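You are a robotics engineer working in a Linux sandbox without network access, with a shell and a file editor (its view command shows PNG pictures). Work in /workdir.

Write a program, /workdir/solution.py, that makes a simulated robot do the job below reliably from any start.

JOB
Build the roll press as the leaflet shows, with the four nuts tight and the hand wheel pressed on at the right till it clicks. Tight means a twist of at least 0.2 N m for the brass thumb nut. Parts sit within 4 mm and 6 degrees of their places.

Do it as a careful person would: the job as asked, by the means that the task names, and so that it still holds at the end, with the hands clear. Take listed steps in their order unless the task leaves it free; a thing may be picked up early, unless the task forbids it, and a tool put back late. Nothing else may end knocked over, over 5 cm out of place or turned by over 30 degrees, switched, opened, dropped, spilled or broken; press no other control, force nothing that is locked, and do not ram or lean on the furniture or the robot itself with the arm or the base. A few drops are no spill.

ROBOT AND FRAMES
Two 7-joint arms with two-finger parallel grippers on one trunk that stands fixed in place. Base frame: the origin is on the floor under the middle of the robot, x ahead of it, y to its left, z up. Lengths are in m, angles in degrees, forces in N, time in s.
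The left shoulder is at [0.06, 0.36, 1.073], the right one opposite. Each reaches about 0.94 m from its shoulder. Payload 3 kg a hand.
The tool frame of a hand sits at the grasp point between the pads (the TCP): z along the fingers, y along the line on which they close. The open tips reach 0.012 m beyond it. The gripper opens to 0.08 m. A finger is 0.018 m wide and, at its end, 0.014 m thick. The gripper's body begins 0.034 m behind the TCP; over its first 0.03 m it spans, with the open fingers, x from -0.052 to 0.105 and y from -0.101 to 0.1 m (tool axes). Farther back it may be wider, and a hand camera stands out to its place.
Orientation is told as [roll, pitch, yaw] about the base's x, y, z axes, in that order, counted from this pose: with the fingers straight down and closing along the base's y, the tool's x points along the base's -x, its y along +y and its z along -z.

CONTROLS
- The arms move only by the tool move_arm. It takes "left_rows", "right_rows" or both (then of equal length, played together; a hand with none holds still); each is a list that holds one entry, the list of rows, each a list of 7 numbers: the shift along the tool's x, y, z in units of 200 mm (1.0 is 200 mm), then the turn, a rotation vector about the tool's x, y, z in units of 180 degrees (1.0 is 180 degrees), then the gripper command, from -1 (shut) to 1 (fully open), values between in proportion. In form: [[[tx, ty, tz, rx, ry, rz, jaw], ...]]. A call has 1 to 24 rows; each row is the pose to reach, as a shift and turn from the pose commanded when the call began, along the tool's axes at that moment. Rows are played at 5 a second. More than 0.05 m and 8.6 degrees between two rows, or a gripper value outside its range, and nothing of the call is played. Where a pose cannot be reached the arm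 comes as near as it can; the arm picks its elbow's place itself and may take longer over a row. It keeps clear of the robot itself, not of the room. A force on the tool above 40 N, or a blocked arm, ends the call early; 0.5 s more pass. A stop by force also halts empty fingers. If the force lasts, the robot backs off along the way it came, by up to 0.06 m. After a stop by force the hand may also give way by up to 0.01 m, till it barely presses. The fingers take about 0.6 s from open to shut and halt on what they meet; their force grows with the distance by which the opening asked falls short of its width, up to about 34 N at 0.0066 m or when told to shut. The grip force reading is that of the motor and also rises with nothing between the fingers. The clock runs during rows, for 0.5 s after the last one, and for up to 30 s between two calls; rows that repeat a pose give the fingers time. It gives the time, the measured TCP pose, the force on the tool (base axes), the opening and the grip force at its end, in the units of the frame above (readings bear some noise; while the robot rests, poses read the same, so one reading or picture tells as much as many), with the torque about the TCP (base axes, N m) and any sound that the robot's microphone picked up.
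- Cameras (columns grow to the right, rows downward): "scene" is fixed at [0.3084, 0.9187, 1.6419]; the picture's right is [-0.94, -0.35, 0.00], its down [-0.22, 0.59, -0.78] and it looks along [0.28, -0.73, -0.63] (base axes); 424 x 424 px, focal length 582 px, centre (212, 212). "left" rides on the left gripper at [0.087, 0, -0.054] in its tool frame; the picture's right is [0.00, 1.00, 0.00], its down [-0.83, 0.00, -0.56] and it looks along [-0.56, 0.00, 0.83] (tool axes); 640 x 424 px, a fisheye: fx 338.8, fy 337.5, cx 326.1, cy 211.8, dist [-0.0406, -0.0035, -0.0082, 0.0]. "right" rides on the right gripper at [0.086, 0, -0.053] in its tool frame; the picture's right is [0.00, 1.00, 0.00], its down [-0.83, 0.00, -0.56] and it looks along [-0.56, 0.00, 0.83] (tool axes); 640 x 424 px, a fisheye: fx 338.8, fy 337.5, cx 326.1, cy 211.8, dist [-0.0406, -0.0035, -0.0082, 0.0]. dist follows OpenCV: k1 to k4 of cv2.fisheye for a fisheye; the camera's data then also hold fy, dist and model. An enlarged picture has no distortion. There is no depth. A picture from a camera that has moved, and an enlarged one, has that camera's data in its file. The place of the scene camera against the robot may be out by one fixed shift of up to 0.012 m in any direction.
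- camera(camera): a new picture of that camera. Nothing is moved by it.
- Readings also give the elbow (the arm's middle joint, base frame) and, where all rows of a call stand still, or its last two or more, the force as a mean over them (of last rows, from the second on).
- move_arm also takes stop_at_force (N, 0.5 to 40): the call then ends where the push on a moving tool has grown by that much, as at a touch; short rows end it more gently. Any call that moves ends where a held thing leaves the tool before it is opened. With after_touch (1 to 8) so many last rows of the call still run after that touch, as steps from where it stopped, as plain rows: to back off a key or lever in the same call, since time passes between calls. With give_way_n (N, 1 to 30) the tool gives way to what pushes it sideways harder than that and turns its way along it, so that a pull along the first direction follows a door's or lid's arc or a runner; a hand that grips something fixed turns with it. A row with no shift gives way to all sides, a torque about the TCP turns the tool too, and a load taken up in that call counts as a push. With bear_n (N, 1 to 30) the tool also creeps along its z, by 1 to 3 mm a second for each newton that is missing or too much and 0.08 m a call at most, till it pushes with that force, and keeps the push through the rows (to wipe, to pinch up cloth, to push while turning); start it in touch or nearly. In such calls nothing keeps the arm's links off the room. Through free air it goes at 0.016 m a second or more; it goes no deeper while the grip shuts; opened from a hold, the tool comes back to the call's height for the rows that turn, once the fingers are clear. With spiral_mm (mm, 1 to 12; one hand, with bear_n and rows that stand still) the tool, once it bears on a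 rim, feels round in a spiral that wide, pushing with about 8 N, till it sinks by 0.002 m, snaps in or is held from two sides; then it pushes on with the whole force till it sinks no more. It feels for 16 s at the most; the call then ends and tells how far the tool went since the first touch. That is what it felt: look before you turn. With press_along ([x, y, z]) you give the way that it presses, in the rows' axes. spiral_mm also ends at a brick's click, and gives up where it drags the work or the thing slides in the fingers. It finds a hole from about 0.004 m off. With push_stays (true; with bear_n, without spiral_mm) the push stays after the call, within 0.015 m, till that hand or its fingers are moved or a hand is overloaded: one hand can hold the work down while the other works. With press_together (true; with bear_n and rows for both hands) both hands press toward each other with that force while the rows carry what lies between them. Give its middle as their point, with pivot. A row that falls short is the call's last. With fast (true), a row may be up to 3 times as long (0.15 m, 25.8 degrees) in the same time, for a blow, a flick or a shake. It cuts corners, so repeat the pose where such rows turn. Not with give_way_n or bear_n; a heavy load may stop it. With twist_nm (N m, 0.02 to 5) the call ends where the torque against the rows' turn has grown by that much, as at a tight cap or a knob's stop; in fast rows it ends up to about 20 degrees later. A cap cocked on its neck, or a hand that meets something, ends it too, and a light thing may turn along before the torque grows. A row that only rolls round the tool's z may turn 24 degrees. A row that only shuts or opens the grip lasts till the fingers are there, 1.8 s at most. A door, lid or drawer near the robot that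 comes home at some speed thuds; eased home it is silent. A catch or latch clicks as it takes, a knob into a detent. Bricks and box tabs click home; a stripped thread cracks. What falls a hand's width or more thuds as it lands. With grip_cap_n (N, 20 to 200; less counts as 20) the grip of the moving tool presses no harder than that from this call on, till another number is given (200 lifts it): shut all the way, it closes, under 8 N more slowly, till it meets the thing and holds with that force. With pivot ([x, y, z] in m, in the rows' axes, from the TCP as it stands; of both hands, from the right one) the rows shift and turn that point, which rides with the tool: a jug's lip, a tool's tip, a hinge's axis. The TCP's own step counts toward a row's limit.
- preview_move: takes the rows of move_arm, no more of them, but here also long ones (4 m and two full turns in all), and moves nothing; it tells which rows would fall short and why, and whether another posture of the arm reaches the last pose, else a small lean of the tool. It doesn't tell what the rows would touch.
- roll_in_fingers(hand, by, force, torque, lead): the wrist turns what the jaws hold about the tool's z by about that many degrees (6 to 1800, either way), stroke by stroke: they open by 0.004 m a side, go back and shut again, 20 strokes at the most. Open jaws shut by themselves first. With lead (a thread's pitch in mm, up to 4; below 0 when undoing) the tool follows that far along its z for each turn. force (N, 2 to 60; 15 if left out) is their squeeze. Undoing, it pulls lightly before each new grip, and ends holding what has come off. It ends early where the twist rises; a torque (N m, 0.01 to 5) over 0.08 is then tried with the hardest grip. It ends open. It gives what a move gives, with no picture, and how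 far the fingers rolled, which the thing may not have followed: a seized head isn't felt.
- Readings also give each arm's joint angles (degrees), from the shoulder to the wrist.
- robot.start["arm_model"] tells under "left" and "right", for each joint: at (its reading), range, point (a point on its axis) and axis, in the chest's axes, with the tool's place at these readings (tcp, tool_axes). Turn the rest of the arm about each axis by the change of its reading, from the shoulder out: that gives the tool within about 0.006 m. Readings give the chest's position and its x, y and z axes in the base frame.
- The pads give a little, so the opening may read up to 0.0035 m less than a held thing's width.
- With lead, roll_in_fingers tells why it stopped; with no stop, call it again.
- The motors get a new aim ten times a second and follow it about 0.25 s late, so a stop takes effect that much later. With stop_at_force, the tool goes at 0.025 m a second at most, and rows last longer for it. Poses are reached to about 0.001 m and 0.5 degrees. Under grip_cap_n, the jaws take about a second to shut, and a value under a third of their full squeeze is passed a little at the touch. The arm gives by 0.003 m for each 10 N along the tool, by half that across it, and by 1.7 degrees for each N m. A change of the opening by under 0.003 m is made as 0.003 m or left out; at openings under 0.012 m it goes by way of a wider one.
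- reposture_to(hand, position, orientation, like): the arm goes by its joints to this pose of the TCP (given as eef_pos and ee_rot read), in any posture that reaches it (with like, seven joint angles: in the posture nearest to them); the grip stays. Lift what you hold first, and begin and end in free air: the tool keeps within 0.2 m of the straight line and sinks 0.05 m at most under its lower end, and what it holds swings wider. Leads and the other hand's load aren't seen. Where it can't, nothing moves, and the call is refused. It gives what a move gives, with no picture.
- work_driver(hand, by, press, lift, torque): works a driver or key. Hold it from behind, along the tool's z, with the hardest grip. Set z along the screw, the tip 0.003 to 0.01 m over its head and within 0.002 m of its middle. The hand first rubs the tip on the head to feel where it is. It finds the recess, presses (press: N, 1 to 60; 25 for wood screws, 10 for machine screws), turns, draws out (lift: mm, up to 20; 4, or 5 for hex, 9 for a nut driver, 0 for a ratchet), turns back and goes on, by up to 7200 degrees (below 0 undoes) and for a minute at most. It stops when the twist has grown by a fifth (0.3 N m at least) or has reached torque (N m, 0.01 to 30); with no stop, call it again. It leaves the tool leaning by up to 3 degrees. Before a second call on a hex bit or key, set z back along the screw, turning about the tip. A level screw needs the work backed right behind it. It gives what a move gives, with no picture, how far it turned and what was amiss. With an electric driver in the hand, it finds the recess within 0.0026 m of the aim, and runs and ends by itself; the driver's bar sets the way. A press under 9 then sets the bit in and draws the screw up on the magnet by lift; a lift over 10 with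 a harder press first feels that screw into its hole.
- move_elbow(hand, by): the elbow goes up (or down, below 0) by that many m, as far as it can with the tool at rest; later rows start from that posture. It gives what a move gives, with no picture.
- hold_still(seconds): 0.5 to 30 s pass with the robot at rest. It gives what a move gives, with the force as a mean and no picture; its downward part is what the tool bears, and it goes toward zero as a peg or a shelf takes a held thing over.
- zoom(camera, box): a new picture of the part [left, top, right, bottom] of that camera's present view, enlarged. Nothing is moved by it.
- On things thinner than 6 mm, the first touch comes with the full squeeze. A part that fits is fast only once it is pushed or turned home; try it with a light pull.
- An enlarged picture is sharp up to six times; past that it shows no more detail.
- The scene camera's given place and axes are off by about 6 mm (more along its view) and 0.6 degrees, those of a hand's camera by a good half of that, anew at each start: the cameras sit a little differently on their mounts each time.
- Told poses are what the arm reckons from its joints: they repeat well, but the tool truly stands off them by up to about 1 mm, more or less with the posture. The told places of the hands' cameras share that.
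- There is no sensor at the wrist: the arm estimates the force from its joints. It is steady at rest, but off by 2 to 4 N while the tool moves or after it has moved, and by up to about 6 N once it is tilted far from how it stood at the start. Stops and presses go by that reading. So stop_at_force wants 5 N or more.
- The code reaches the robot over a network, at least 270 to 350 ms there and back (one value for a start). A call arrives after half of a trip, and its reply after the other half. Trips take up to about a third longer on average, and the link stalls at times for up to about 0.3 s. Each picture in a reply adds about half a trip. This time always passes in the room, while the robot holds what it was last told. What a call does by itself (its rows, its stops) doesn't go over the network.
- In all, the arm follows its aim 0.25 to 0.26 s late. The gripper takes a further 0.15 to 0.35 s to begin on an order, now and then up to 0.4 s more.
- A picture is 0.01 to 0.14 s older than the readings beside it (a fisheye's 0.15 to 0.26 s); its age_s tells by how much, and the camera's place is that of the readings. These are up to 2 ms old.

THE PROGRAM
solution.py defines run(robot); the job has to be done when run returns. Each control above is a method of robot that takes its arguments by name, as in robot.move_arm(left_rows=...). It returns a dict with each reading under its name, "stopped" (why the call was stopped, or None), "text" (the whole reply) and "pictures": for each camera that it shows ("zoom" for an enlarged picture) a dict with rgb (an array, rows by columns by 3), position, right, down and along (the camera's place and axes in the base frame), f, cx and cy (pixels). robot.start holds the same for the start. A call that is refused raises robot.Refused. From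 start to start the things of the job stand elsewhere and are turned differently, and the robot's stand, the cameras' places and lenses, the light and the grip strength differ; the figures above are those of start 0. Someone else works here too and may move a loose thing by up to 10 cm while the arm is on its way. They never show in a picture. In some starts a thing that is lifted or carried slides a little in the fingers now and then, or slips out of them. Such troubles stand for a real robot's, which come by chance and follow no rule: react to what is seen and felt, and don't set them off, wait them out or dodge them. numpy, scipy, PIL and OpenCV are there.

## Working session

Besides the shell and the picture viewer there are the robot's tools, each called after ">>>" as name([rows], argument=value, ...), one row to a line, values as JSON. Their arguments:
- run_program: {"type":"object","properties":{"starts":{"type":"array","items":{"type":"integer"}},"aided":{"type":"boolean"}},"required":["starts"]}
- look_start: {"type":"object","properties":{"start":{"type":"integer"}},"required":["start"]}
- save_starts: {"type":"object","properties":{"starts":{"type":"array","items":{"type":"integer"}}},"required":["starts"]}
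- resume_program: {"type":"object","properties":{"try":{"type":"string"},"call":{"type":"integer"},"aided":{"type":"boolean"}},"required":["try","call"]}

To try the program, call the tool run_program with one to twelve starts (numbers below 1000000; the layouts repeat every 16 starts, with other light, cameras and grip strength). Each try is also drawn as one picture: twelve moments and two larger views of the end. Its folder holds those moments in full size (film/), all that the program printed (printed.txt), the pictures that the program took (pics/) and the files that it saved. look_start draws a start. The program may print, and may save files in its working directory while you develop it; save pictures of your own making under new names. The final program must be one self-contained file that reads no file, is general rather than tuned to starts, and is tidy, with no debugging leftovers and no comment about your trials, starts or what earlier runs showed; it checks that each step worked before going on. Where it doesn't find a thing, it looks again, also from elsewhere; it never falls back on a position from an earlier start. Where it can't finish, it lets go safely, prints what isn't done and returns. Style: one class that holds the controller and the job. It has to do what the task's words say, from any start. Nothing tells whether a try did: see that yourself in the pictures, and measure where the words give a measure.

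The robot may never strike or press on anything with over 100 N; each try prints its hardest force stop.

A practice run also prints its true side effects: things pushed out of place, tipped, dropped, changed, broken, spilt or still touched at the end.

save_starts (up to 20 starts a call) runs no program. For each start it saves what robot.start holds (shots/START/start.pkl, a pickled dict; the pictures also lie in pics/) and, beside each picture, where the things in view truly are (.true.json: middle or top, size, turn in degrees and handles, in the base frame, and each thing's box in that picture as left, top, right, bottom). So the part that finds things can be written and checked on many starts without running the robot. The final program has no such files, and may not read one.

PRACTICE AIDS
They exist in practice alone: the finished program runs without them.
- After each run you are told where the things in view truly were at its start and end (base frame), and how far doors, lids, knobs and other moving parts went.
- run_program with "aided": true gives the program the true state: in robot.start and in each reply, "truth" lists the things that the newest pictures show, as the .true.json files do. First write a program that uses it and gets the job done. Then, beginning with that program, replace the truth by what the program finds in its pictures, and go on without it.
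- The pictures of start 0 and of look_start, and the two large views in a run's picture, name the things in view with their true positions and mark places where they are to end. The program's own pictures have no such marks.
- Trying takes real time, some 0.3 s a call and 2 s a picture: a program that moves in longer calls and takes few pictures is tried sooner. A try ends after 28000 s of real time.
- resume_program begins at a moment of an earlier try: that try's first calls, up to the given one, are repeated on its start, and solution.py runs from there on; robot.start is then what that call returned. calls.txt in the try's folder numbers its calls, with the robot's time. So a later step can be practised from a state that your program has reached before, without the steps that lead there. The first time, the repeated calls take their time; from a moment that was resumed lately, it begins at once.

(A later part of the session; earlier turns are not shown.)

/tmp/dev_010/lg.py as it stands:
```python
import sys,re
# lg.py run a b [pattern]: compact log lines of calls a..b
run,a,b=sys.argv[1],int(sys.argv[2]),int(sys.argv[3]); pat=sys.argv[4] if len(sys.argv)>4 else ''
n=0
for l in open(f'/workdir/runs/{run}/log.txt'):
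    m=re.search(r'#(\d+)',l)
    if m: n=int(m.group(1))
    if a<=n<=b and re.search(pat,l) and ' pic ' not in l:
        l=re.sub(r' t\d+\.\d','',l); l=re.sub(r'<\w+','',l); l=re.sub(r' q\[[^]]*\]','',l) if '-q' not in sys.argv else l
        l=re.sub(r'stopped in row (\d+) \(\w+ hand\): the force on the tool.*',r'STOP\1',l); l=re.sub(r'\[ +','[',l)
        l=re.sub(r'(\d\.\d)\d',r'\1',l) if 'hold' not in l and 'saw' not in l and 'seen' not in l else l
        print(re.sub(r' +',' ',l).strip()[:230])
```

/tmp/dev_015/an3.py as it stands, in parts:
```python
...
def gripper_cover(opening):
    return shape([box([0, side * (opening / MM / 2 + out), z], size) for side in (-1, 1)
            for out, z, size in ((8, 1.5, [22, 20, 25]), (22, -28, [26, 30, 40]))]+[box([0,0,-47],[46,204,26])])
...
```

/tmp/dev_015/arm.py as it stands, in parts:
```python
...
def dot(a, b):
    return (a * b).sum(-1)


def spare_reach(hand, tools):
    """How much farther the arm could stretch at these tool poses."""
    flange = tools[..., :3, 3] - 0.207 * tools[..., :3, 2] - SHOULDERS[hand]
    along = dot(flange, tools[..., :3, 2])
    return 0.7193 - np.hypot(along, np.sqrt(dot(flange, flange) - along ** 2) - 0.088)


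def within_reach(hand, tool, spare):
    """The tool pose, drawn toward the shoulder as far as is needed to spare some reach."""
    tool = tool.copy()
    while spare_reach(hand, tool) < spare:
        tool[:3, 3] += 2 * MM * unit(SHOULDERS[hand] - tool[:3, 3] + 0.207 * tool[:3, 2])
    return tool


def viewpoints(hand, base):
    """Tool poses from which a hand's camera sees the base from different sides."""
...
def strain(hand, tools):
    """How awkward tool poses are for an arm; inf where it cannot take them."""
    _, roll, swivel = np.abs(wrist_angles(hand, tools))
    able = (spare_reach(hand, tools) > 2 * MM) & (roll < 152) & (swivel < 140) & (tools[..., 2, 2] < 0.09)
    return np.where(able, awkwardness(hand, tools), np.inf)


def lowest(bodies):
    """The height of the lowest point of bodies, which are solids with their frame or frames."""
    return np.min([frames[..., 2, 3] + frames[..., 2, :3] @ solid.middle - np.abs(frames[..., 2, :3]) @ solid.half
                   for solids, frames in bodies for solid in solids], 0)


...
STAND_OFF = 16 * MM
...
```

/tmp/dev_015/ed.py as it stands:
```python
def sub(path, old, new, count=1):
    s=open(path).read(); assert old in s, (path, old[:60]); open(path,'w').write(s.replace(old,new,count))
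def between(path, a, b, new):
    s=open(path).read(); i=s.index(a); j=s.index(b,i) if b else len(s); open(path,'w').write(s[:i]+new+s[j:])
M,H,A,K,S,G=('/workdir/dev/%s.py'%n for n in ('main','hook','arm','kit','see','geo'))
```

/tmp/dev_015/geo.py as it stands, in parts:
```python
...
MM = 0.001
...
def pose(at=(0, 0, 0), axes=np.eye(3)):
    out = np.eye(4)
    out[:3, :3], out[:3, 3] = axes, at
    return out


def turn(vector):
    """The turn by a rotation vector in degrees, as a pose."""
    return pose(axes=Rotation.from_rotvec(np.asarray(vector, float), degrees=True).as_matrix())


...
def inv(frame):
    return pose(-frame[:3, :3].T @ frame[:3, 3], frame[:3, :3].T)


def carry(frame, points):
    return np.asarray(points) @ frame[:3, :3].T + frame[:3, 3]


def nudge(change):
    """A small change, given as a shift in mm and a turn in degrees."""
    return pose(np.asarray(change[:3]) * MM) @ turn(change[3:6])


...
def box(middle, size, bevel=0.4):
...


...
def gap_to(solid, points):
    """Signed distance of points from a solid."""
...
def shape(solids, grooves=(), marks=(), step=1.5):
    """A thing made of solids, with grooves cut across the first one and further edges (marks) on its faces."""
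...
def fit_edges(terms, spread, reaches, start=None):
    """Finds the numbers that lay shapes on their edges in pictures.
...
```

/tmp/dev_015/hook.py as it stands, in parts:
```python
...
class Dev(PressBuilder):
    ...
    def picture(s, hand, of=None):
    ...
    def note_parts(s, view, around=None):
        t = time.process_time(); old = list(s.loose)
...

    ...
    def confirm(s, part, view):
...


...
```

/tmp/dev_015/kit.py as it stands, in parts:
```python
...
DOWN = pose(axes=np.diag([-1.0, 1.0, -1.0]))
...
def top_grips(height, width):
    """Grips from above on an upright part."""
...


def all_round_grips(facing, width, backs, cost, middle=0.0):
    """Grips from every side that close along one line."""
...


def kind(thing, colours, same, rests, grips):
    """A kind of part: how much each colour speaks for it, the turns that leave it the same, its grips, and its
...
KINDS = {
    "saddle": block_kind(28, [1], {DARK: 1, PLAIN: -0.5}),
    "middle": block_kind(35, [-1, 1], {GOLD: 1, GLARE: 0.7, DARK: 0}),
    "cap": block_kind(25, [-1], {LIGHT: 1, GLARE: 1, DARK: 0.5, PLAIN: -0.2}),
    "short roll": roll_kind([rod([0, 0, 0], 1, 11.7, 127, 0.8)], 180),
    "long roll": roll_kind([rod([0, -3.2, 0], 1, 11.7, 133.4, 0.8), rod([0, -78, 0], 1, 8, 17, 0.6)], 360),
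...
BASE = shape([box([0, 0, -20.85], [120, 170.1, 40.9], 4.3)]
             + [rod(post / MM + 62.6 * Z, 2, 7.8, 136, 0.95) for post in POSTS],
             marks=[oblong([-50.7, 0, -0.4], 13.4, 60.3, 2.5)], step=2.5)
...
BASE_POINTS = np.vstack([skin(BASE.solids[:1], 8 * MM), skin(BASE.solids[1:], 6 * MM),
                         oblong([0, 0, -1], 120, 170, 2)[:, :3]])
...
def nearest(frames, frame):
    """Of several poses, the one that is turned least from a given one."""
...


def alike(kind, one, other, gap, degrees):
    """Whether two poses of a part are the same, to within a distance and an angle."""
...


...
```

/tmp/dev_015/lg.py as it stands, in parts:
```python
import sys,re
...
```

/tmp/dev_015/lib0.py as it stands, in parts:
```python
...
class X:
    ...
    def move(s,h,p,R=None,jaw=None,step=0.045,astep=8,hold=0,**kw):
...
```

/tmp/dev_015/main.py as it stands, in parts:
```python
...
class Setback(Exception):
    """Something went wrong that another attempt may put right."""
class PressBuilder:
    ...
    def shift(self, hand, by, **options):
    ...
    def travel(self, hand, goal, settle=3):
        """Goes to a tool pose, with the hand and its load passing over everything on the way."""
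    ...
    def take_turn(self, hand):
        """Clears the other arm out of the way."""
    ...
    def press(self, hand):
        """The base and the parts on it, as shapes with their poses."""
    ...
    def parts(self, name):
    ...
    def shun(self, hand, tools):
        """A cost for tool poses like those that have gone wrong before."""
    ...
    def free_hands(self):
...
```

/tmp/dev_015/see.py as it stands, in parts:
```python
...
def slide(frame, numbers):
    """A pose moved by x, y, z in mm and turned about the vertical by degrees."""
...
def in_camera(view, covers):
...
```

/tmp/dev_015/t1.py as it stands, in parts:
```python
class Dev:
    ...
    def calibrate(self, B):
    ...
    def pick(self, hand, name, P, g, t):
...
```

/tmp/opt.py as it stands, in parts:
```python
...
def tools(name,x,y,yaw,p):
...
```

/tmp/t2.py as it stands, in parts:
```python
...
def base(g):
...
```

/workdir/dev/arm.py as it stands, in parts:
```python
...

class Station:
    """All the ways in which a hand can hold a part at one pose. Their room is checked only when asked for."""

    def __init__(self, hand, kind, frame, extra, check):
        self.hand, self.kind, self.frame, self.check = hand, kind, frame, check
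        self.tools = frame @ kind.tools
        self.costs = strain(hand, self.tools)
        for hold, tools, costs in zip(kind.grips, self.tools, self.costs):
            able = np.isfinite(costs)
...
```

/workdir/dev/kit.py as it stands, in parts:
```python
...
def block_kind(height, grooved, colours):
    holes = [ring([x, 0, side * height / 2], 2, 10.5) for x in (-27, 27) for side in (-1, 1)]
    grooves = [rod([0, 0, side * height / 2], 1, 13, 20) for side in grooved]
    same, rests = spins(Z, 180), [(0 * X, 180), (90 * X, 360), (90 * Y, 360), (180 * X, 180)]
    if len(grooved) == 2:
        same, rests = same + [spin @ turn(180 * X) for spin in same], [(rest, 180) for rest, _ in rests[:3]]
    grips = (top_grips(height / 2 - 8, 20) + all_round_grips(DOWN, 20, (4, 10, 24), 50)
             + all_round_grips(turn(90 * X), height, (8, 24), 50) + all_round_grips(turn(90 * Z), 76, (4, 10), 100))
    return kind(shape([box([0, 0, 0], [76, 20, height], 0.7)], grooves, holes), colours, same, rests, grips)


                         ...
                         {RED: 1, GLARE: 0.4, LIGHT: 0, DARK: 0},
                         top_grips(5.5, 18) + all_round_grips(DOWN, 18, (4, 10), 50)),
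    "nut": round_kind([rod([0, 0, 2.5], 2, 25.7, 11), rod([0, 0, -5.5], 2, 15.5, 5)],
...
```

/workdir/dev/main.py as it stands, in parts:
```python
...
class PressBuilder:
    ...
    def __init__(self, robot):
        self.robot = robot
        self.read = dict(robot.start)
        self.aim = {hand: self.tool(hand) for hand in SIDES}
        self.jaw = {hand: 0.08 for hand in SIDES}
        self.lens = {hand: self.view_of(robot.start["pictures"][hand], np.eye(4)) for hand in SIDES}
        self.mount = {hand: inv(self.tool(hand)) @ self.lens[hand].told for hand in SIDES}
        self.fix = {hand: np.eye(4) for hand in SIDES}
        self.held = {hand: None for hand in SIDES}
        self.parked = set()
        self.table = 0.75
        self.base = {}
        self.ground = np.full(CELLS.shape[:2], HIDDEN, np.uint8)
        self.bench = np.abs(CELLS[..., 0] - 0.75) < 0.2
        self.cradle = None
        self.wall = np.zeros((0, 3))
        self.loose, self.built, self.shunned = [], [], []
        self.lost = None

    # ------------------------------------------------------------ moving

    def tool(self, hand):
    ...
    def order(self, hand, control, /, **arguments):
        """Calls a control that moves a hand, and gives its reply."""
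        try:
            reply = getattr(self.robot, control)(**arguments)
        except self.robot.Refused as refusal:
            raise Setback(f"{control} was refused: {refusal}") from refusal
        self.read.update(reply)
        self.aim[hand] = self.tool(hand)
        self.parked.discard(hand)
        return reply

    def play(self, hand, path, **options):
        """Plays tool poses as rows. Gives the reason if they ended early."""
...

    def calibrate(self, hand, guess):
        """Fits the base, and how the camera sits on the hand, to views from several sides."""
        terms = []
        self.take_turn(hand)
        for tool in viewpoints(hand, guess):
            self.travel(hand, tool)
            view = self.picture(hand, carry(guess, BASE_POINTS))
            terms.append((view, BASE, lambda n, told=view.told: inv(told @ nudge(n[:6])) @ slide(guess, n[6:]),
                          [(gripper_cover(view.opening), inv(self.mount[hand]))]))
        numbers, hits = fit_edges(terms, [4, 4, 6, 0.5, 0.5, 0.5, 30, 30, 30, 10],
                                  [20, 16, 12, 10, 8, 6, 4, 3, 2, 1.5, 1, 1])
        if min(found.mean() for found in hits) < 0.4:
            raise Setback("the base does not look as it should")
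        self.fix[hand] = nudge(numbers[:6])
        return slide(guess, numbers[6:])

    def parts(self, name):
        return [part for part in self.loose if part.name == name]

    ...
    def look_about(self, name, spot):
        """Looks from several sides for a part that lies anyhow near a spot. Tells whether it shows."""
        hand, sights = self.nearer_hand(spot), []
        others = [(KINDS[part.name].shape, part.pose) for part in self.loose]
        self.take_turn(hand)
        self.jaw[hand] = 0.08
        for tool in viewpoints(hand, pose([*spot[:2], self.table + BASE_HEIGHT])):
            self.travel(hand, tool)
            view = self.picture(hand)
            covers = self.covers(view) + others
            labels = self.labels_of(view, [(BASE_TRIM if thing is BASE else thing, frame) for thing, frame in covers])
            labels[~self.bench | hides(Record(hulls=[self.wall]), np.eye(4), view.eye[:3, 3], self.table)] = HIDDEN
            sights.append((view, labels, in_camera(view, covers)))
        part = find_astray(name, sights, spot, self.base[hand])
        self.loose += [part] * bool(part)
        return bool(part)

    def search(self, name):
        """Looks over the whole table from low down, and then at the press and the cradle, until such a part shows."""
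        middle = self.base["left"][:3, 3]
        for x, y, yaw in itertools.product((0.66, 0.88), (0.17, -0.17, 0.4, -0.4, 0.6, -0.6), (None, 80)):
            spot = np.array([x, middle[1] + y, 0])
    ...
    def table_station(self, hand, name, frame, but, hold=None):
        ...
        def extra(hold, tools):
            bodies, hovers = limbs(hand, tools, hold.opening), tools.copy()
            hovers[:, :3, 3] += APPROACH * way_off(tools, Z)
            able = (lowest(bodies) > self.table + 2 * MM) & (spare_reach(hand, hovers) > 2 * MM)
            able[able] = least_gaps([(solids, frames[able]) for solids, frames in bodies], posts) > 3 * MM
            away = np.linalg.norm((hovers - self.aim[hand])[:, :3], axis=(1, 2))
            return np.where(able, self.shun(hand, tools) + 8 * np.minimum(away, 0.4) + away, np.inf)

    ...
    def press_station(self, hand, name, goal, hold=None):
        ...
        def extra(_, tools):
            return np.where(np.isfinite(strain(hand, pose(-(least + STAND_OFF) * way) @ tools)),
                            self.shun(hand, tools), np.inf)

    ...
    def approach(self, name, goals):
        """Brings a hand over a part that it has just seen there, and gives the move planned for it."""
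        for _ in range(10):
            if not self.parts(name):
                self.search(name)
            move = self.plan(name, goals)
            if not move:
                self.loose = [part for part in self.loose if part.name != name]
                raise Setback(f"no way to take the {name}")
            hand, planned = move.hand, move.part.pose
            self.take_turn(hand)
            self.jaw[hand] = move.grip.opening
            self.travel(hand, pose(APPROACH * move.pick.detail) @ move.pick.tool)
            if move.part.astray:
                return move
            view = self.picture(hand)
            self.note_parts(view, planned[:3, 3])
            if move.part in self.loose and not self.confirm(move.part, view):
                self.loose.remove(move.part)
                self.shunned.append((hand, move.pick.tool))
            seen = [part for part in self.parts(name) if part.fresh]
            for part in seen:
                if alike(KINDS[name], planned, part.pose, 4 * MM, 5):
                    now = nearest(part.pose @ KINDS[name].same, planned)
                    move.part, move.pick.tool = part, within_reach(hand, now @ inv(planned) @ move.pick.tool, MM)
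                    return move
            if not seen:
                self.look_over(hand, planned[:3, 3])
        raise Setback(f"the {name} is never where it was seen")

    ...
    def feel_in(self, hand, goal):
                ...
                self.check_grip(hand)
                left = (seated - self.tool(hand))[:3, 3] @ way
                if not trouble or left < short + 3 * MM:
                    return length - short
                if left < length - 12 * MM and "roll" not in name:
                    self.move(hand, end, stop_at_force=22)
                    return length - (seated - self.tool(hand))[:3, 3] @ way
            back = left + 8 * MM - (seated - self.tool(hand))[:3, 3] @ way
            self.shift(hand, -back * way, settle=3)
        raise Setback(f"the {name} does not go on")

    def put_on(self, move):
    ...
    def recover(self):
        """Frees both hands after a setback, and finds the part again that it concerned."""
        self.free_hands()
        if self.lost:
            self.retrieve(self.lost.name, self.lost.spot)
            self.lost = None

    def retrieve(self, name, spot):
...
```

View /workdir/runs/015_start38/film.png

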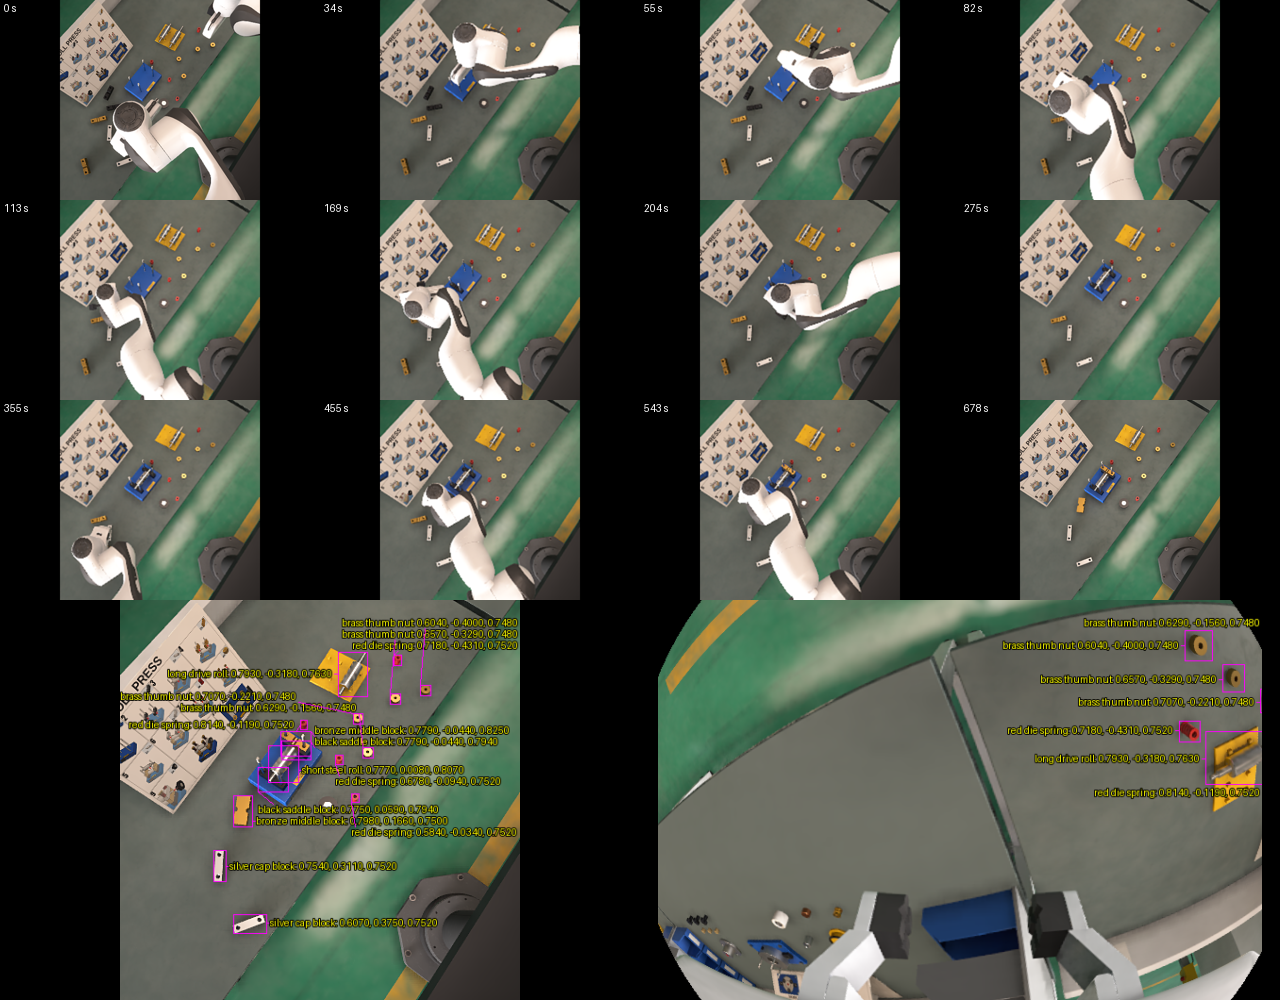

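```bash
cd /workdir; python3 dev/lg.py 015_start38 114 200 . | grep -v "saw\[" | sed 's/ F\[[^]]*\]//' | cut -c1-170
```

```text
#114 l travel 663.0 397.6 979.9 -10 0 -25 e[-0.3 0. -0.0] 0.1 w80.0
#116 l travel 733.2 507.9 999.7 -90 -25 -10 e[-0.1 0.3 -0.2] 0.2 w80.0
#118 l travel 733.4 467.4 980.2 -90 -0 -0 e[0.1 -0.2 0.2] 0.3 w80.0
#120 l travel 682.9 447.8 1000.3 -100 15 -30 e[-0.4 0.2 0.3] 0.1 w80.0
!! about[9s] middle [707.6 378.5 748.3] tip 90 s0.7 []
== middle #121 real531
plan[22.4s] middle left c136 w35 pick 707.6 378.5 772.3 -157 -0 -0 -> press 780.9 76.0 906.9 -0 -90 0
#122 l travel 707.6 378.2 837.4 -157 0 0 e[-0.0 -0.3 0.0] 0.3 w51.0
#123 l pick_up 706.8 378.3 811.5 -157 0 0 e[-0.8 -0.2 0.1] 0.3 w51.0
#124 l pick_up 707.6 378.3 772.6 -157 -0 -0 e[-0.0 -0.2 0.2] 0.3 w51.0
#125 l set_jaws 707.6 378.4 772.5 -157 -0 -0 e[-0. -0.0 0.1 ] 0.1 w0.0
#126 l set_jaws 707.7 378.2 772.6 -157 -0 -0 e[0.1 -0.2 0.1] 0.2 w50.8
#127 l pick_up 707.5 378.5 836.7 -157 -0 -0 e[-0.1 0.1 -0.7] 0.1 w50.8
!! setback: the grip is not on the part
#128 l travel 667.6 376.8 950.1 2 0 -0 e[-0.0 -0.5 0.1] 0.2 w79.8
#129 l travel 667.6 376.8 950.2 2 0 -0 e[-0.0 -0.5 0.2] 0.2 w79.8
#131 l travel 667.5 408.8 969.8 -0 -0 0 e[-0.1 0.3 -0.1] 0.3 w79.8
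#133 l travel 648.1 348.8 979.7 55 0 0 e[0.4 0.3 -0.2] 0.1 w79.8
#135 l travel 617.5 378.6 980.3 -10 0 -25 e[-0.1 0.1 0.3] 0.3 w79.8
#137 l travel 688.2 489.0 999.6 -90 -25 -10 e[0.5 0.5 -0.3] 0.2 w79.8
#139 l travel 687.3 448.4 979.9 -90 -0 -0 e[-0.3 -0.1 -0.0] 0.3 w79.8
#141 l travel 638.0 428.5 1000.2 -100 15 -30 e[0.3 0. 0.2] 0.3 w79.8
!! about[8s] middle [708.7 376.7 748.2 ] tip 90 s0.8 []
== middle #142 real657
plan[20.9s] middle left c145 w35 pick 708.7 376.7 756.2 23 -0 -0 -> press 780.9 60.0 906.9 -0 -90 0
#143 l travel 708.6 376.6 821.6 22 -0 0 e[-0.1 -0.1 0.4 ] 0.2 w50.8
#144 l travel 708.6 376.6 821.7 22 -0 0 e[-0.1 -0.1 0.5 ] 0.2 w50.8
#145 l pick_up 709.0 376.5 795.3 22 -0 0 e[0.2 -0.2 0.1 ] 0.2 w50.8
#146 l pick_up 709.2 376.6 759.2 22 -0 0 e[0.4 -0.1 3. ] 0.3 w50.8 STOP1
#147 l set_jaws 708.5 376.7 759.0 22 -0 0 e[-0.7 0.1 -0.2] 0.1 w34.6
#148 l pick_up 708.7 377.1 784.4 22 -0 0 e[-0.2 0.4 0.2] 0.0 w34.5
#149 l travel 782.1 59.7 940.7 0 -90 0 e[1.2 -0.3 -2.2] 0.1 w34.5
hold middle [-0.09 -0.19 2.28] [-0.02 0.02 -0.12] True
!! setback: the middle has slid too far in the fingers
#151 l travel 772.6 156.6 789.2 -60 0 -0 e[0.4 0.4 -1.0] 0.2 w34.5
#152 l travel 772.6 156.7 789.9 -60 0 -0 e[0.4 0.5 -0.3] 0.1 w34.5
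hold middle [0.22 -0.02 0.06] [-0.05 -0.15 0.14] True
#154 l set_down 772.7 156.5 759.1 -60 0 -0 e[0.4 0.5 -0.2 ] 0.1 w34.5
#155 l set_jaws 772.6 156.5 759.3 -60 0 0 e[0.2 0.3 0.0] 0.2 w50.4
#156 l let_go 772.3 156.6 781.3 -60 0 0 e[-0.1 0.3 0.0] 0.2 w50.4
#157 l let_go 772.5 155.9 824.0 -60 0 0 e[0.0 -0.4 -0.2] 0.1 w50.4
== middle #158 real775
plan[0.9s] middle left c27 w20 pick 837.5 292.1 767.0 -128 0 -0 -> press 780.9 52.0 916.4 -180 0 -0
#159 l travel 837.0 291.8 831.9 -128 0 0 e[-0.5 -0.3 -0.0] 0.4 w35.5
#161 l pick_up 840.2 293.4 806.4 -128 0 -0 e[-0.6 -0.1 0.4] 0.2 w35.5
#162 l pick_up 840.4 293.9 767.4 -128 0 -0 e[-0.4 0.3 0.4] 0.3 w35.5
#163 l set_jaws 840.5 293.8 767.5 -128 0 -0 e[-0.1 0.1 0.4] 0.2 w0.0
#164 l set_jaws 840.5 293.9 767.5 -128 0 -0 e[-0.1 0.2 0.2] 0.2 w36.0
#165 l pick_up 840.5 293.9 832.0 -128 0 -0 e[-0.0 0.1 -0.3 ] 0.1 w36.0
!! setback: the grip is not on the part
#166 l travel 801.5 297.2 949.6 -5 -0 0 e[0.5 0.2 -0.3] 0.3 w80.0
== middle #167 real799
plan[0.9s] middle left c49 w20 pick 873.5 347.6 767.0 -131 23 -20 -> press 780.8 -52.0 916.4 -180 -0 -30
#168 l travel 873.5 347.3 831.7 -131 23 -20 e[-0.0 -0.2 -0.2] 0.1 w35.7
#169 l travel 873.5 347.3 832.0 -131 23 -20 e[-0.0 -0.2 0.0] 0.1 w35.7
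confirm True
#171 l pick_up 876.2 348.6 805.8 -130 23 -19 e[0.6 -0.1 -0.1] 0.2 w35.7
#172 l pick_up 875.4 349.1 767.0 -130 23 -20 e[-0.1 0.3 0.0] 0.3 w35.7
#173 l set_jaws 875.4 349.0 766.9 -130 23 -19 e[-0.1 0.1 -0.0] 0.4 w20.0
#174 l pick_up 875.6 349.1 791.4 -130 23 -19 e[0.1 0.2 -0.5] 0.2 w20.0
#175 l travel 780.6 -52.1 953.2 -180 0 -30 e[-0.2 -0.1 0.7] 0.2 w20.0
hold middle [-1.43 -0.26 0.8 ] [-0.2 0.06 -0.15] True
#177 l feel_in 781.2 -52.3 943.6 -180 -0 -30 e[-0.4 -0.0 -0.2] 0.2 w20.0
#178 l feel_in 781.2 -52.1 894.2 -180 -0 -30 e[-0.4 0.1 0.0] 0.3 w20.0
#179 l set_jaws 781.2 -52.1 894.3 -180 -0 -30 e[-0.3 0.1 0.1] 0.2 w36.0
#180 l let_go 781.5 -51.9 916.1 -180 -0 -30 e[0.0 0.3 -0.0] 0.2 w36.0
#181 l let_go 781.0 -52.1 967.9 -180 -0 -30 e[-0.4 0.0 0.0] 0.1 w36.0
seen middle 0.94 -1.4
== middle #182 real855
plan[22.3s] middle left c112 w35 pick 771.8 156.9 758.0 -60 0 -0 -> press 780.9 60.0 906.9 -0 -90 0
#183 l travel 771.6 156.6 824.1 -60 -0 0 e[-0.2 -0.2 1.1] 0.2 w51.0
#184 l travel 771.6 156.8 823.1 -60 -0 0 e[-0.2 -0.0 0.1] 0.1 w51.0
#186 l pick_up 772.1 157.1 799.0 -60 -0 -0 e[-0.2 -0.5 2.0] 0.1 w51.0
#187 l pick_up 771.9 158.0 757.2 -60 -0 0 e[-0.4 0.3 -0.7] 0.1 w51.0
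#188 l set_jaws 771.8 158.0 757.3 -60 0 -0 e[-0.4 0.2 -0.4] 0.1 w34.6
#189 l pick_up 772.1 158.1 782.4 -60 -0 0 e[-0. 0.2 -0.2 ] 0.1 w34.6
#190 l travel 781.0 59.7 942.7 -0 -90 0 e[0.1 -0.3 -0.2] 0.4 w34.5
#191 l travel 781.0 59.7 942.7 -0 -90 0 e[0.1 -0.3 -0.2] 0.4 w34.5
hold middle [-2. -0.18 0.53] [0.03 0.04 -0.12] True
#193 l feel_in 779.5 60.2 933.4 -0 -90 0 e[0.6 -0.3 0.6] 0.3 w34.5
#194 l feel_in 779.1 59.8 856.3 -0 -90 -0 e[0.2 -0.7 -0.5 ] 0.4 w34.5
#195 l set_jaws 778.5 60.3 856.3 -0 -90 -0 e[-0.4 -0.0 -0.3] 0.2 w51.3
#196 l let_go 795.4 58.6 854.5 -0 -90 1 e[-5.4 -0.9 -2.1] 0.7 w51.1
#197 l let_go 798.5 58.7 929.0 0 -90 -0 e[3.1 0.1 -3.4] 0.6 w52.9
seen middle 0.4 97.9
#199 l travel 798.5 59.4 931.2 0 -89 -1 e[77.6 89.3 -48.2] 101.6 w53.2 STOP2
!! setback: STOP2
#200 l travel 794.6 57.6 942.9 0 -89 -0 e[50.5 -10.1 -7.0] 91.3 w80.0 STOP3
!! setback: STOP3
```

```bash
cd /workdir; python3 dev/lg.py 015_start39 217 334 . | grep -v "saw\[" | sed 's/ F\[[^]]*\]//' | cut -c1-150 | awk '!/feel_in/ || ++n<9' | head -110
```

```text
!! about[10s] middle [720.5 365.2 748. ] tip 90 s0.7 []
== middle #217 real875
plan[16.0s] middle left c148 w35 pick 732.1 368.4 768.8 15 -8 29 -> press 770.1 126.6 907.0 -210 78 -45
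#218 l travel 732.9 368.7 847.9 11 -7 27 e[-0.0 0.5 0.2] 0.4 w51.0
#219 l travel 732.0 368.8 834.0 15 -8 29 e[-0.1 0.3 0.2] 0.4 w51.0
#220 l pick_up 732.1 369.4 808.1 15 -8 29 e[-0.0 0.9 0.3] 0.1 w51.0
#221 l pick_up 732.2 367.8 769.0 15 -8 29 e[0.0 -0.6 0.2] 0.1 w51.0
#222 l set_jaws 732.1 368.0 769.0 15 -8 29 e[-0.0 -0.2 0.1] 0.2 w34.3
#223 l pick_up 732.1 368.1 792.9 15 -8 29 e[-0.0 -0.0 -0.9] 0.2 w34.3
#224 l travel 749.3 263.8 954.1 -82 30 -3 e[0.6 0.6 -0.1 ] 0.2 w34.3
#225 l travel 769.0 137.6 965.1 -200 74 -41 e[0.5 0.5 0.7] 0.1 w34.3
#226 l travel 770.4 126.5 942.8 -210 78 -45 e[0.2 -0.0 -0.2] 0.2 w34.3
hold middle [0.3 -0.28 0.44] [-0.12 -0.08 0.23] True
#228 l feel_in 769.3 126.4 933.4 -210 78 -45 e[-0.3 0.0 0.6] 0.2 w34.3
#229 l feel_in 768.9 126.7 926.2 -209 79 -45 e[-0.7 0.3 54.8] 0.4 w34.3 STOP1
#230 l feel_in 769.2 126.3 934.5 -210 78 -45 e[0.3 -0.4 0.3] 0.5 w34.3
hold middle [0.04 0. 0.67] [-0.18 -1.84 0.23] True
#232 l feel_in 769.4 125.8 931.8 -212 76 -47 e[0.1 0. -0.4 ] 0.6 w34.3
#233 l feel_in 769.8 125.5 926.8 -211 77 -47 e[0.5 -0.3 55.4] 0.1 w34.3 STOP1
#234 l feel_in 769.6 125.6 934.8 -211 77 -47 e[-0.2 0.1 0. ] 0.2 w34.3
hold middle [-0.15 0.01 0.06] [-0.01 0.01 0.04] True
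#236 l feel_in 769.7 126.8 933.1 -211 77 -47 e[0.3 -0.4 0.2] 0.3 w34.3
#237 l feel_in 769.9 127.1 926.9 -212 77 -48 e[0.5 -0.1 55.5] 0.5 w34.3 STOP1
hold middle [-0.04 -0.02 0.01] [0.04 -0.01 -0.03] True
hold middle [0. -0. -0.] [0.02 0. -0.01] True
hold middle [-0.01 0.02 0.03] [0.02 -0.01 -0.02] True
hold middle [-0. 0.01 -0.02] [0. -0. -0.01] True
hold middle [0.01 -0.02 -0.02] [0. -0. 0.02] True
!! setback: the middle does not go on
#259 l travel 629.1 164.9 802.8 -120 27 -15 e[-0.7 0.0 0.9] 0.6 w34.3
#260 l travel 629.2 164.8 802.9 -120 27 -15 e[-0.6 -0.0 1.0] 0.6 w34.3
hold middle [0.06 -0.14 0.15] [0.08 -0.03 -0.03] True
#262 l set_down 629.4 164.5 771.5 -120 28 -16 e[-0.5 -0.1 0.5] 0.3 w34.3
#263 l set_jaws 629.4 164.4 771.5 -120 28 -16 e[-0.3 -0.1 0.3] 0.2 w51.3
#264 l let_go 628.9 164.9 792.9 -120 28 -16 e[-0.7 0.3 -0.3] 0.2 w51.3
#265 l let_go 629.8 164.2 836.4 -120 28 -16 e[0.3 -0.4 0.2] 0.1 w51.3
== middle #266 real1106
plan[12.2s] middle right c114 w35 pick 635.8 175.0 758.0 60 9 -5 -> press 779.4 139.0 908.3 -10 89 -16
#267 l travel 601.3 700.0 1021.2 20 -0 0 e[1.3 0. 1.0] 0.3 w51.3
#268 l travel 600.7 699.5 1020.4 20 -0 0 e[0.7 -0.5 0.2] 0.1 w51.3
#269 r travel 635.6 173.9 831.0 60 9 -5 e[-0.2 -1.1 -0.6] 0.3 w51.0
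#270 r travel 635.1 175.1 822.5 60 9 -5 e[-0.7 0.0 -0.5] 0.1 w51.0
#272 r pick_up 634.5 173.5 796.5 60 8 -5 e[-0.5 0. -0.5] 0.3 w51.0
#273 r pick_up 634.9 173.3 757.4 60 9 -5 e[-0.1 -0.2 -0.6] 0.1 w51.0
#274 r set_jaws 635.0 173.1 757.4 60 9 -5 e[-0.0 -0.3 -0.4] 0.2 w34.5
#275 r pick_up 634.7 172.9 782.5 60 9 -5 e[-0.3 -0.4 -0.2] 0.1 w34.5
#276 r travel 779.3 139.5 944.5 -10 89 -15 e[-0.0 0.4 0.2 ] 0.2 w34.5
#277 r travel 779.3 139.6 944.0 -10 89 -15 e[-0.0 0.5 -0.3 ] 0.1 w34.5
hold middle [-1.15 -0.78 2.35] [0.04 0.29 0.19] True
!! setback: the middle has slid too far in the fingers
#279 r travel 644.8 54.0 808.4 82 17 -1 e[-0.1 -0.4 -0.2] 0.2 w34.5
#280 r travel 632.9 46.7 790.1 90 10 0 e[-0.3 -0.3 -0.0] 0.2 w34.5
hold middle [0.29 -0.03 -0.14] [0.1 0.28 -0. ] True
#282 r set_down 633.1 48.1 760.4 90 11 -0 e[-0.0 0.7 1.3] 0.4 w34.5
#283 r set_jaws 632.7 47.7 760.4 90 11 0 e[-0.4 0.1 0.9] 0.4 w51.5
#284 r let_go 633.2 47.6 781.5 90 11 0 e[0.1 -0.0 -0.2] 0.2 w51.5
#285 r let_go 632.9 47.6 823.7 90 11 0 e[-0.2 -0.0 -0.9] 0.2 w51.5
== middle #286 real1227
plan[10.7s] middle right c109 w35 pick 633.7 47.2 758.0 90 10 -0 -> press 779.4 139.0 908.3 -10 89 -16
#287 r travel 633.7 46.9 822.7 90 10 0 e[-0.0 -0.2 -0.3] 0.4 w51.5
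#289 r pick_up 633.8 47.0 796.9 90 10 0 e[0.2 0.1 -0.1] 0.3 w51.5
#290 r pick_up 633.9 46.8 757.8 90 10 -0 e[0.3 -0.0 -0.2] 0.2 w51.5
#291 r set_jaws 633.7 47.0 757.9 90 10 -0 e[0.0 0.1 -0.0] 0.1 w34.5
#292 r pick_up 633.0 46.6 782.3 90 10 0 e[-0.6 -0.2 -0.6] 0.1 w34.5
#293 r travel 773.2 134.7 961.0 -6 85 -15 e[-0.0 -0.4 0.1] 0.2 w34.5
#294 r travel 779.4 139.5 944.3 -10 88 -15 e[0.0 0.4 -0. ] 0.3 w34.5
hold middle [-1.8 -0.69 0.36] [0.16 -0.2 -0.24] True
!! setback: the middle has slid too far in the fingers
#296 r travel 796.5 -246.9 787.0 30 5 -8 e[-0.3 0.1 -1.0] 0.3 w34.5
hold middle [0.12 0.07 -0.2 ] [-0.12 -0.14 -0.12] True
#298 r set_down 796.8 -246.6 757.8 30 5 -9 e[-0.2 0.3 0.8] 0.4 w34.5
#299 r set_jaws 796.5 -246.7 757.8 30 5 -9 e[-0.4 0.1 0.6] 0.2 w51.5
#300 r let_go 797.0 -247.5 778.8 30 5 -9 e[0.1 -0.6 -0.5] 0.1 w51.5
#301 r let_go 797.3 -247.3 821.4 30 5 -9 e[0.4 -0.2 -0.8 ] 0.1 w51.5
== middle #302 real1318
plan[10.0s] middle right c109 w35 pick 797.4 -247.2 758.0 30 5 -9 -> press 779.4 139.0 908.3 -10 89 -16
#303 r travel 797.1 -247.3 822.5 30 5 -9 e[-0.2 -0.0 -0.5] 0.2 w51.5
#305 r pick_up 798.2 -246.2 797.0 30 5 -9 e[0.4 0.9 -0.0] 0.1 w51.5
#306 r pick_up 797.6 -247.0 757.9 30 5 -9 e[-0.2 0.1 -0.1] 0.1 w51.5
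#307 r set_jaws 797.3 -247.0 757.6 30 5 -9 e[-0.4 0.0 -0.4 ] 0.1 w34.5
#308 r pick_up 797.6 -247.0 781.9 30 5 -8 e[-0.0 0.0 -0.9] 0.2 w34.5
#309 r travel 779.6 139.2 944.4 -10 89 -15 e[0.2 0.1 0.1 ] 0.1 w34.5
hold middle [-1.46 -0.73 0.05] [0.09 -0.19 -0.14] True
!! setback: the middle has slid too far in the fingers
#311 r travel 722.2 -144.0 806.3 82 16 -1 e[-0.0 0.2 -0.3] 0.2 w34.5
#312 r travel 717.3 -169.3 788.0 90 10 0 e[0.0 -0.4 0.1] 0.2 w34.5
hold middle [0.23 -0.04 -0.33] [-0.01 -0.19 0.02] True
#314 r set_down 717.3 -168.9 758.0 90 10 0 e[0.0 -0.3 1.4] 0.1 w34.5
#315 r set_jaws 717.5 -168.4 756.8 90 10 0 e[0.2 0.2 -0.1] 0.1 w51.5
#316 r let_go 716.6 -168.8 778.1 90 10 0 e[-0.7 -0.2 -0.8] 0.1 w51.5
#317 r let_go 716.6 -169.0 821.4 90 10 0 e[-0.5 -0.3 -0.2] 0.0 w51.5
== middle #318 real1395
plan[13.1s] middle right c110 w35 pick 718.1 -169.3 758.0 90 10 -0 -> press 779.4 139.0 908.3 -10 89 -16
#319 r travel 717.9 -169.1 822.9 90 10 0 e[-0.2 0.1 -0.1] 0.3 w51.5
#321 r pick_up 718.6 -169.2 796.7 90 10 -0 e[0.2 0.0 -0.3] 0.1 w51.5
#322 r pick_up 718.8 -169.2 758.1 90 10 -0 e[0.4 0.0 0.0] 0.1 w51.5
#323 r set_jaws 718.6 -169.2 758.2 90 10 0 e[0.1 0.0 0.1] 0.3 w34.5
#324 r pick_up 718.5 -169.6 782.7 90 10 0 e[-0.0 -0.3 -0.4 ] 0.2 w34.5
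#325 r travel 774.2 114.4 944.7 -2 82 -14 e[-0.2 0.0 -0.3] 0.2 w34.5
#326 r travel 779.3 139.5 943.9 -10 88 -16 e[-0.0 0.4 -0.4 ] 0.2 w34.5
hold middle [-2.12 -0.75 0.79] [-0.01 -0.13 0.07] True
#331 r set_jaws 777.2 137.8 863.8 -10 89 -16 e[0.1 -0.9 -1.1] 0.2 w51.9
#332 r let_go 793.2 139.5 862.9 -9 88 -15 e[-5.9 0.6 -1.7] 0.7 w52.0 STOP1
!! setback: STOP1
#333 r travel 605.7 -661.1 1018.6 -20 4 -1 e[-3.0 0.7 -1.5] 0.4 w51.5 {'heard': 'thud, thud'}
#334 r travel 600.2 -699.7 1020.3 -20 -0 0 e[0.2 0.3 0.1] 0.4 w51.5
END real1518
```

```bash
cd /workdir; python3 - <<'E'
exec(open('dev/ed.py').read())
sub(K,'''    grips = (top_grips(height / 2 - 8, 20) + all_round_grips(DOWN, 20, (4, 10, 24), 50)
             + all_round_grips(turn(90 * X), height, (8, 24), 50) + all_round_grips(turn(90 * Z), 76, (4, 10), 100))
    return kind(shape([box([0, 0, 0], [76, 20, height], 0.7)], grooves, holes), colours, same, rests, grips)''','''    body = box([0, 0, 0], [76, 20, height], 0.7)
    grips = (top_grips(height / 2 - 8, 20) + all_round_grips(DOWN, 20, (4, 10, 24), 50)
             + all_round_grips(turn(90 * X), height, (8, 24), 50) + all_round_grips(turn(90 * Z), 76, (5, 9, 13), 90))
    grips = [hold for hold in grips if gap_to(body, hold.tool[:3, 3]) < 0]
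    return kind(shape([body], grooves, holes), colours, same, rests, grips)''')
sub(K,'all_round_grips(DOWN, 18, (4, 10), 50)','all_round_grips(DOWN, 18, (3, 7), 50)')
sub(A,'''class Station:''','''def slides_off(tools, way):
    """Whether open fingers can be drawn off a part more or less along a way."""
    return np.abs(dot(tools[..., :3, 1], way)) < 0.75


class Station:''')
sub(M,'''            able = (lowest(bodies) > self.table + 2 * MM) & (spare_reach(hand, hovers) > 2 * MM)
''','''            able = (lowest(bodies) > self.table + 2 * MM) & (spare_reach(hand, hovers) > 2 * MM) & slides_off(tools, Z)
''')
sub(M,'''            return np.where(np.isfinite(strain(hand, pose(-(least + STAND_OFF) * way) @ tools)),
                            self.shun(hand, tools), np.inf)''','''            able = np.isfinite(strain(hand, pose(-(least + STAND_OFF) * way) @ tools)) & slides_off(tools, way)
            return np.where(able, self.shun(hand, tools), np.inf)''')
between(M,'''            if move.part.astray:
                return move''','''            if not seen:''','''            view = self.picture(hand)
            if not move.part.astray:
                self.note_parts(view, planned[:3, 3])
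            if move.part in self.loose and not self.confirm(move.part, view) and not move.part.astray:
                self.loose.remove(move.part)
                self.shunned.append((hand, move.pick.tool))
            seen = [move.part] if move.part.astray else [part for part in self.parts(name) if part.fresh]
            for part in seen:
                if alike(KINDS[name], planned, part.pose, 4 * MM, 5):
                    now = nearest(part.pose @ KINDS[name].same, planned)
                    move.part, move.pick.tool = part, within_reach(hand, now @ inv(planned) @ move.pick.tool, MM)
                    return move
''')
between(M,'    def calibrate(self','    def parts(self','''    def calibrate(self, hand, guess):
        """Fits the base to views from several sides and, the first time, how the camera sits on the hand."""
        terms, play = [], 0.01 if self.built else 1
        self.take_turn(hand)
        for tool in viewpoints(hand, guess):
            self.travel(hand, tool)
            view = self.picture(hand, carry(guess, BASE_POINTS))
            covers = [(gripper_cover(view.opening), inv(self.mount[hand])), *in_camera(view, self.press(hand)[1:])]
            terms.append((view, BASE, lambda n, eye=view.eye: inv(eye @ nudge(n[:6])) @ slide(guess, n[6:]), covers))
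        spread = [*play * np.array([4, 4, 6, 0.5, 0.5, 0.5]), 30, 30, 30 * play, 10]
        numbers, hits = fit_edges(terms, spread, [20, 16, 12, 10, 8, 6, 4, 3, 2, 1.5, 1, 1])
        if min(found.mean() for found in hits) < 0.4:
            raise Setback("the base does not look as it should")
        self.fix[hand] = self.fix[hand] @ nudge(numbers[:6])
        return slide(guess, numbers[6:])

''')
sub(M,'''        self.free_hands()
        if self.lost:''','''        self.free_hands()
        while self.doubted:
            hand = self.doubted.pop()
            self.base[hand] = self.calibrate(hand, self.base[hand])
        if self.lost:''')
sub(M,'''        """Frees both hands after a setback, and finds the part again that it concerned."""''','''        """Frees both hands after a setback, and finds again what it may have moved."""''')
sub(M,'''        self.lost = None

    # ---''','''        self.lost = None
        self.doubted = set()

    # ---''')
sub(M,'''        self.parked.discard(hand)
        return reply''','''        self.parked.discard(hand)
        if "passed its limit" in str(reply["stopped"]):
            self.doubted = set(self.base)
        return reply''')
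sub(M,'''            self.shift(hand, -back * way, settle=3)
        raise''','''            self.shift(hand, -back * way, settle=3)
        self.doubted = set(self.base)
        raise''')
E
grep -n "def gap_to" -A16 dev/geo.py; cat dev/ev.py | head -40
```

```text
76:def gap_to(solid, points):
77-    """Signed distance of points from a solid."""
78-    off = np.abs(points - solid.middle)
79-    if solid.axis is None:
80-        over = off - solid.half
81-    else:
82-        across = np.sqrt(np.maximum((off ** 2).sum(-1) - off[..., solid.axis] ** 2, 0))
83-        over = np.stack([across - solid.radius, off[..., solid.axis] - solid.half[solid.axis]], -1)
84-    return np.linalg.norm(np.maximum(over, 0), axis=-1) + np.minimum(over.max(-1), 0)
85-
86-
87-def hit_depth(solid, eye, rays, shrink=0.0):
88-    """How many ray lengths from the eye each ray enters the solid; inf for a miss."""
89-    start, half = eye - solid.middle, solid.half - shrink
90-    rays = np.where(np.abs(rays) < 1e-9, 1e-9, rays)
91-    ends = np.stack([(-half - start) / rays, (half - start) / rays])
92-    near, far = ends.min(0).max(-1), ends.max(0).min(-1)
from types import SimpleNamespace
import sys,pickle,glob,os,time
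sys.path.insert(0,'/workdir/dev')
src=''.join(open(f'/workdir/dev/{p}.py').read() for p in ['geo','kit','see','arm','main'])
exec(compile(src,'sol','exec'))
np.set_printoptions(suppress=True,precision=2,linewidth=220)
from off import tile
PAL=np.array([[150,150,150],[20,20,20],[255,255,255],[30,140,200],[0,0,230],[230,80,0],[0,240,240],[120,120,0],[255,200,255],[60,0,60]],np.uint8)
def pic(path):
    d=pickle.load(open(path,'rb')); v=SimpleNamespace(**d)
    v.rgb=cv2.imdecode(v.png,1)[:,:,::-1].copy(); v.lab=cv2.cvtColor(v.rgb.astype(np.float32)/255,cv2.COLOR_RGB2Lab); v.path=path; v.edges=edge_maps(v.lab)
    return v
def state(run,which=0):
    f=sorted(glob.glob(f'{run}/state_*.pkl'))[which]
    b=PressBuilder.__new__(PressBuilder); b.__dict__.update(back(pickle.load(open(f,'rb')),{})); return b
def pics(run,pat='*'):
    out=[pic(p) for p in sorted(glob.glob(f'{run}/p[0-9]*_{pat}.pkl'))]
    return out
def draw(view,items,scale=1,crop=None,names=None,covers=()):
    im=cv2.resize(view.rgb[:,:,::-1],None,fx=scale,fy=scale,interpolation=cv2.INTER_CUBIC); allp=[]
    for k,(thing,frame) in enumerate(items):
        _,px,_=lay_edges(view,thing,inv(view.eye)@frame,covers); allp.append(px)
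        for p in px: cv2.circle(im,tuple(np.round(((p+0.5)*scale-0.5)*16).astype(int)),8,(0,255,0),-1,cv2.LINE_AA,4)
        if names and len(px): cv2.putText(im,names[k],tuple((px.max(0)*scale).astype(int)),0,0.45,(255,0,255),1,cv2.LINE_AA)
    if crop:
        p=np.vstack(allp)*scale; lo=np.maximum(p.min(0)-crop,0).astype(int); hi=(p.max(0)+crop).astype(int); im=im[lo[1]:hi[1],lo[0]:hi[0]]
    return im
def labim(l): return PAL[l][::-1,::-1].copy()
KIND={'black saddle block':'saddle','bronze middle block':'middle','silver cap block':'cap','red die spring':'spring','brass thumb nut':'nut','short steel roll':'short roll','long drive roll':'long roll','black hand wheel':'wheel'}

def back(o, memo):
    if isinstance(o, SimpleNamespace):
        if id(o) not in memo:
            memo[id(o)] = r = Record(); r.__dict__.update({k: back(v, memo) for k, v in o.__dict__.items()})
        return memo[id(o)]
    if isinstance(o, (list, tuple)): return type(o)(back(v, memo) for v in o)
    if isinstance(o, dict): return {k: back(v, memo) for k, v in o.items()}
    return o
```

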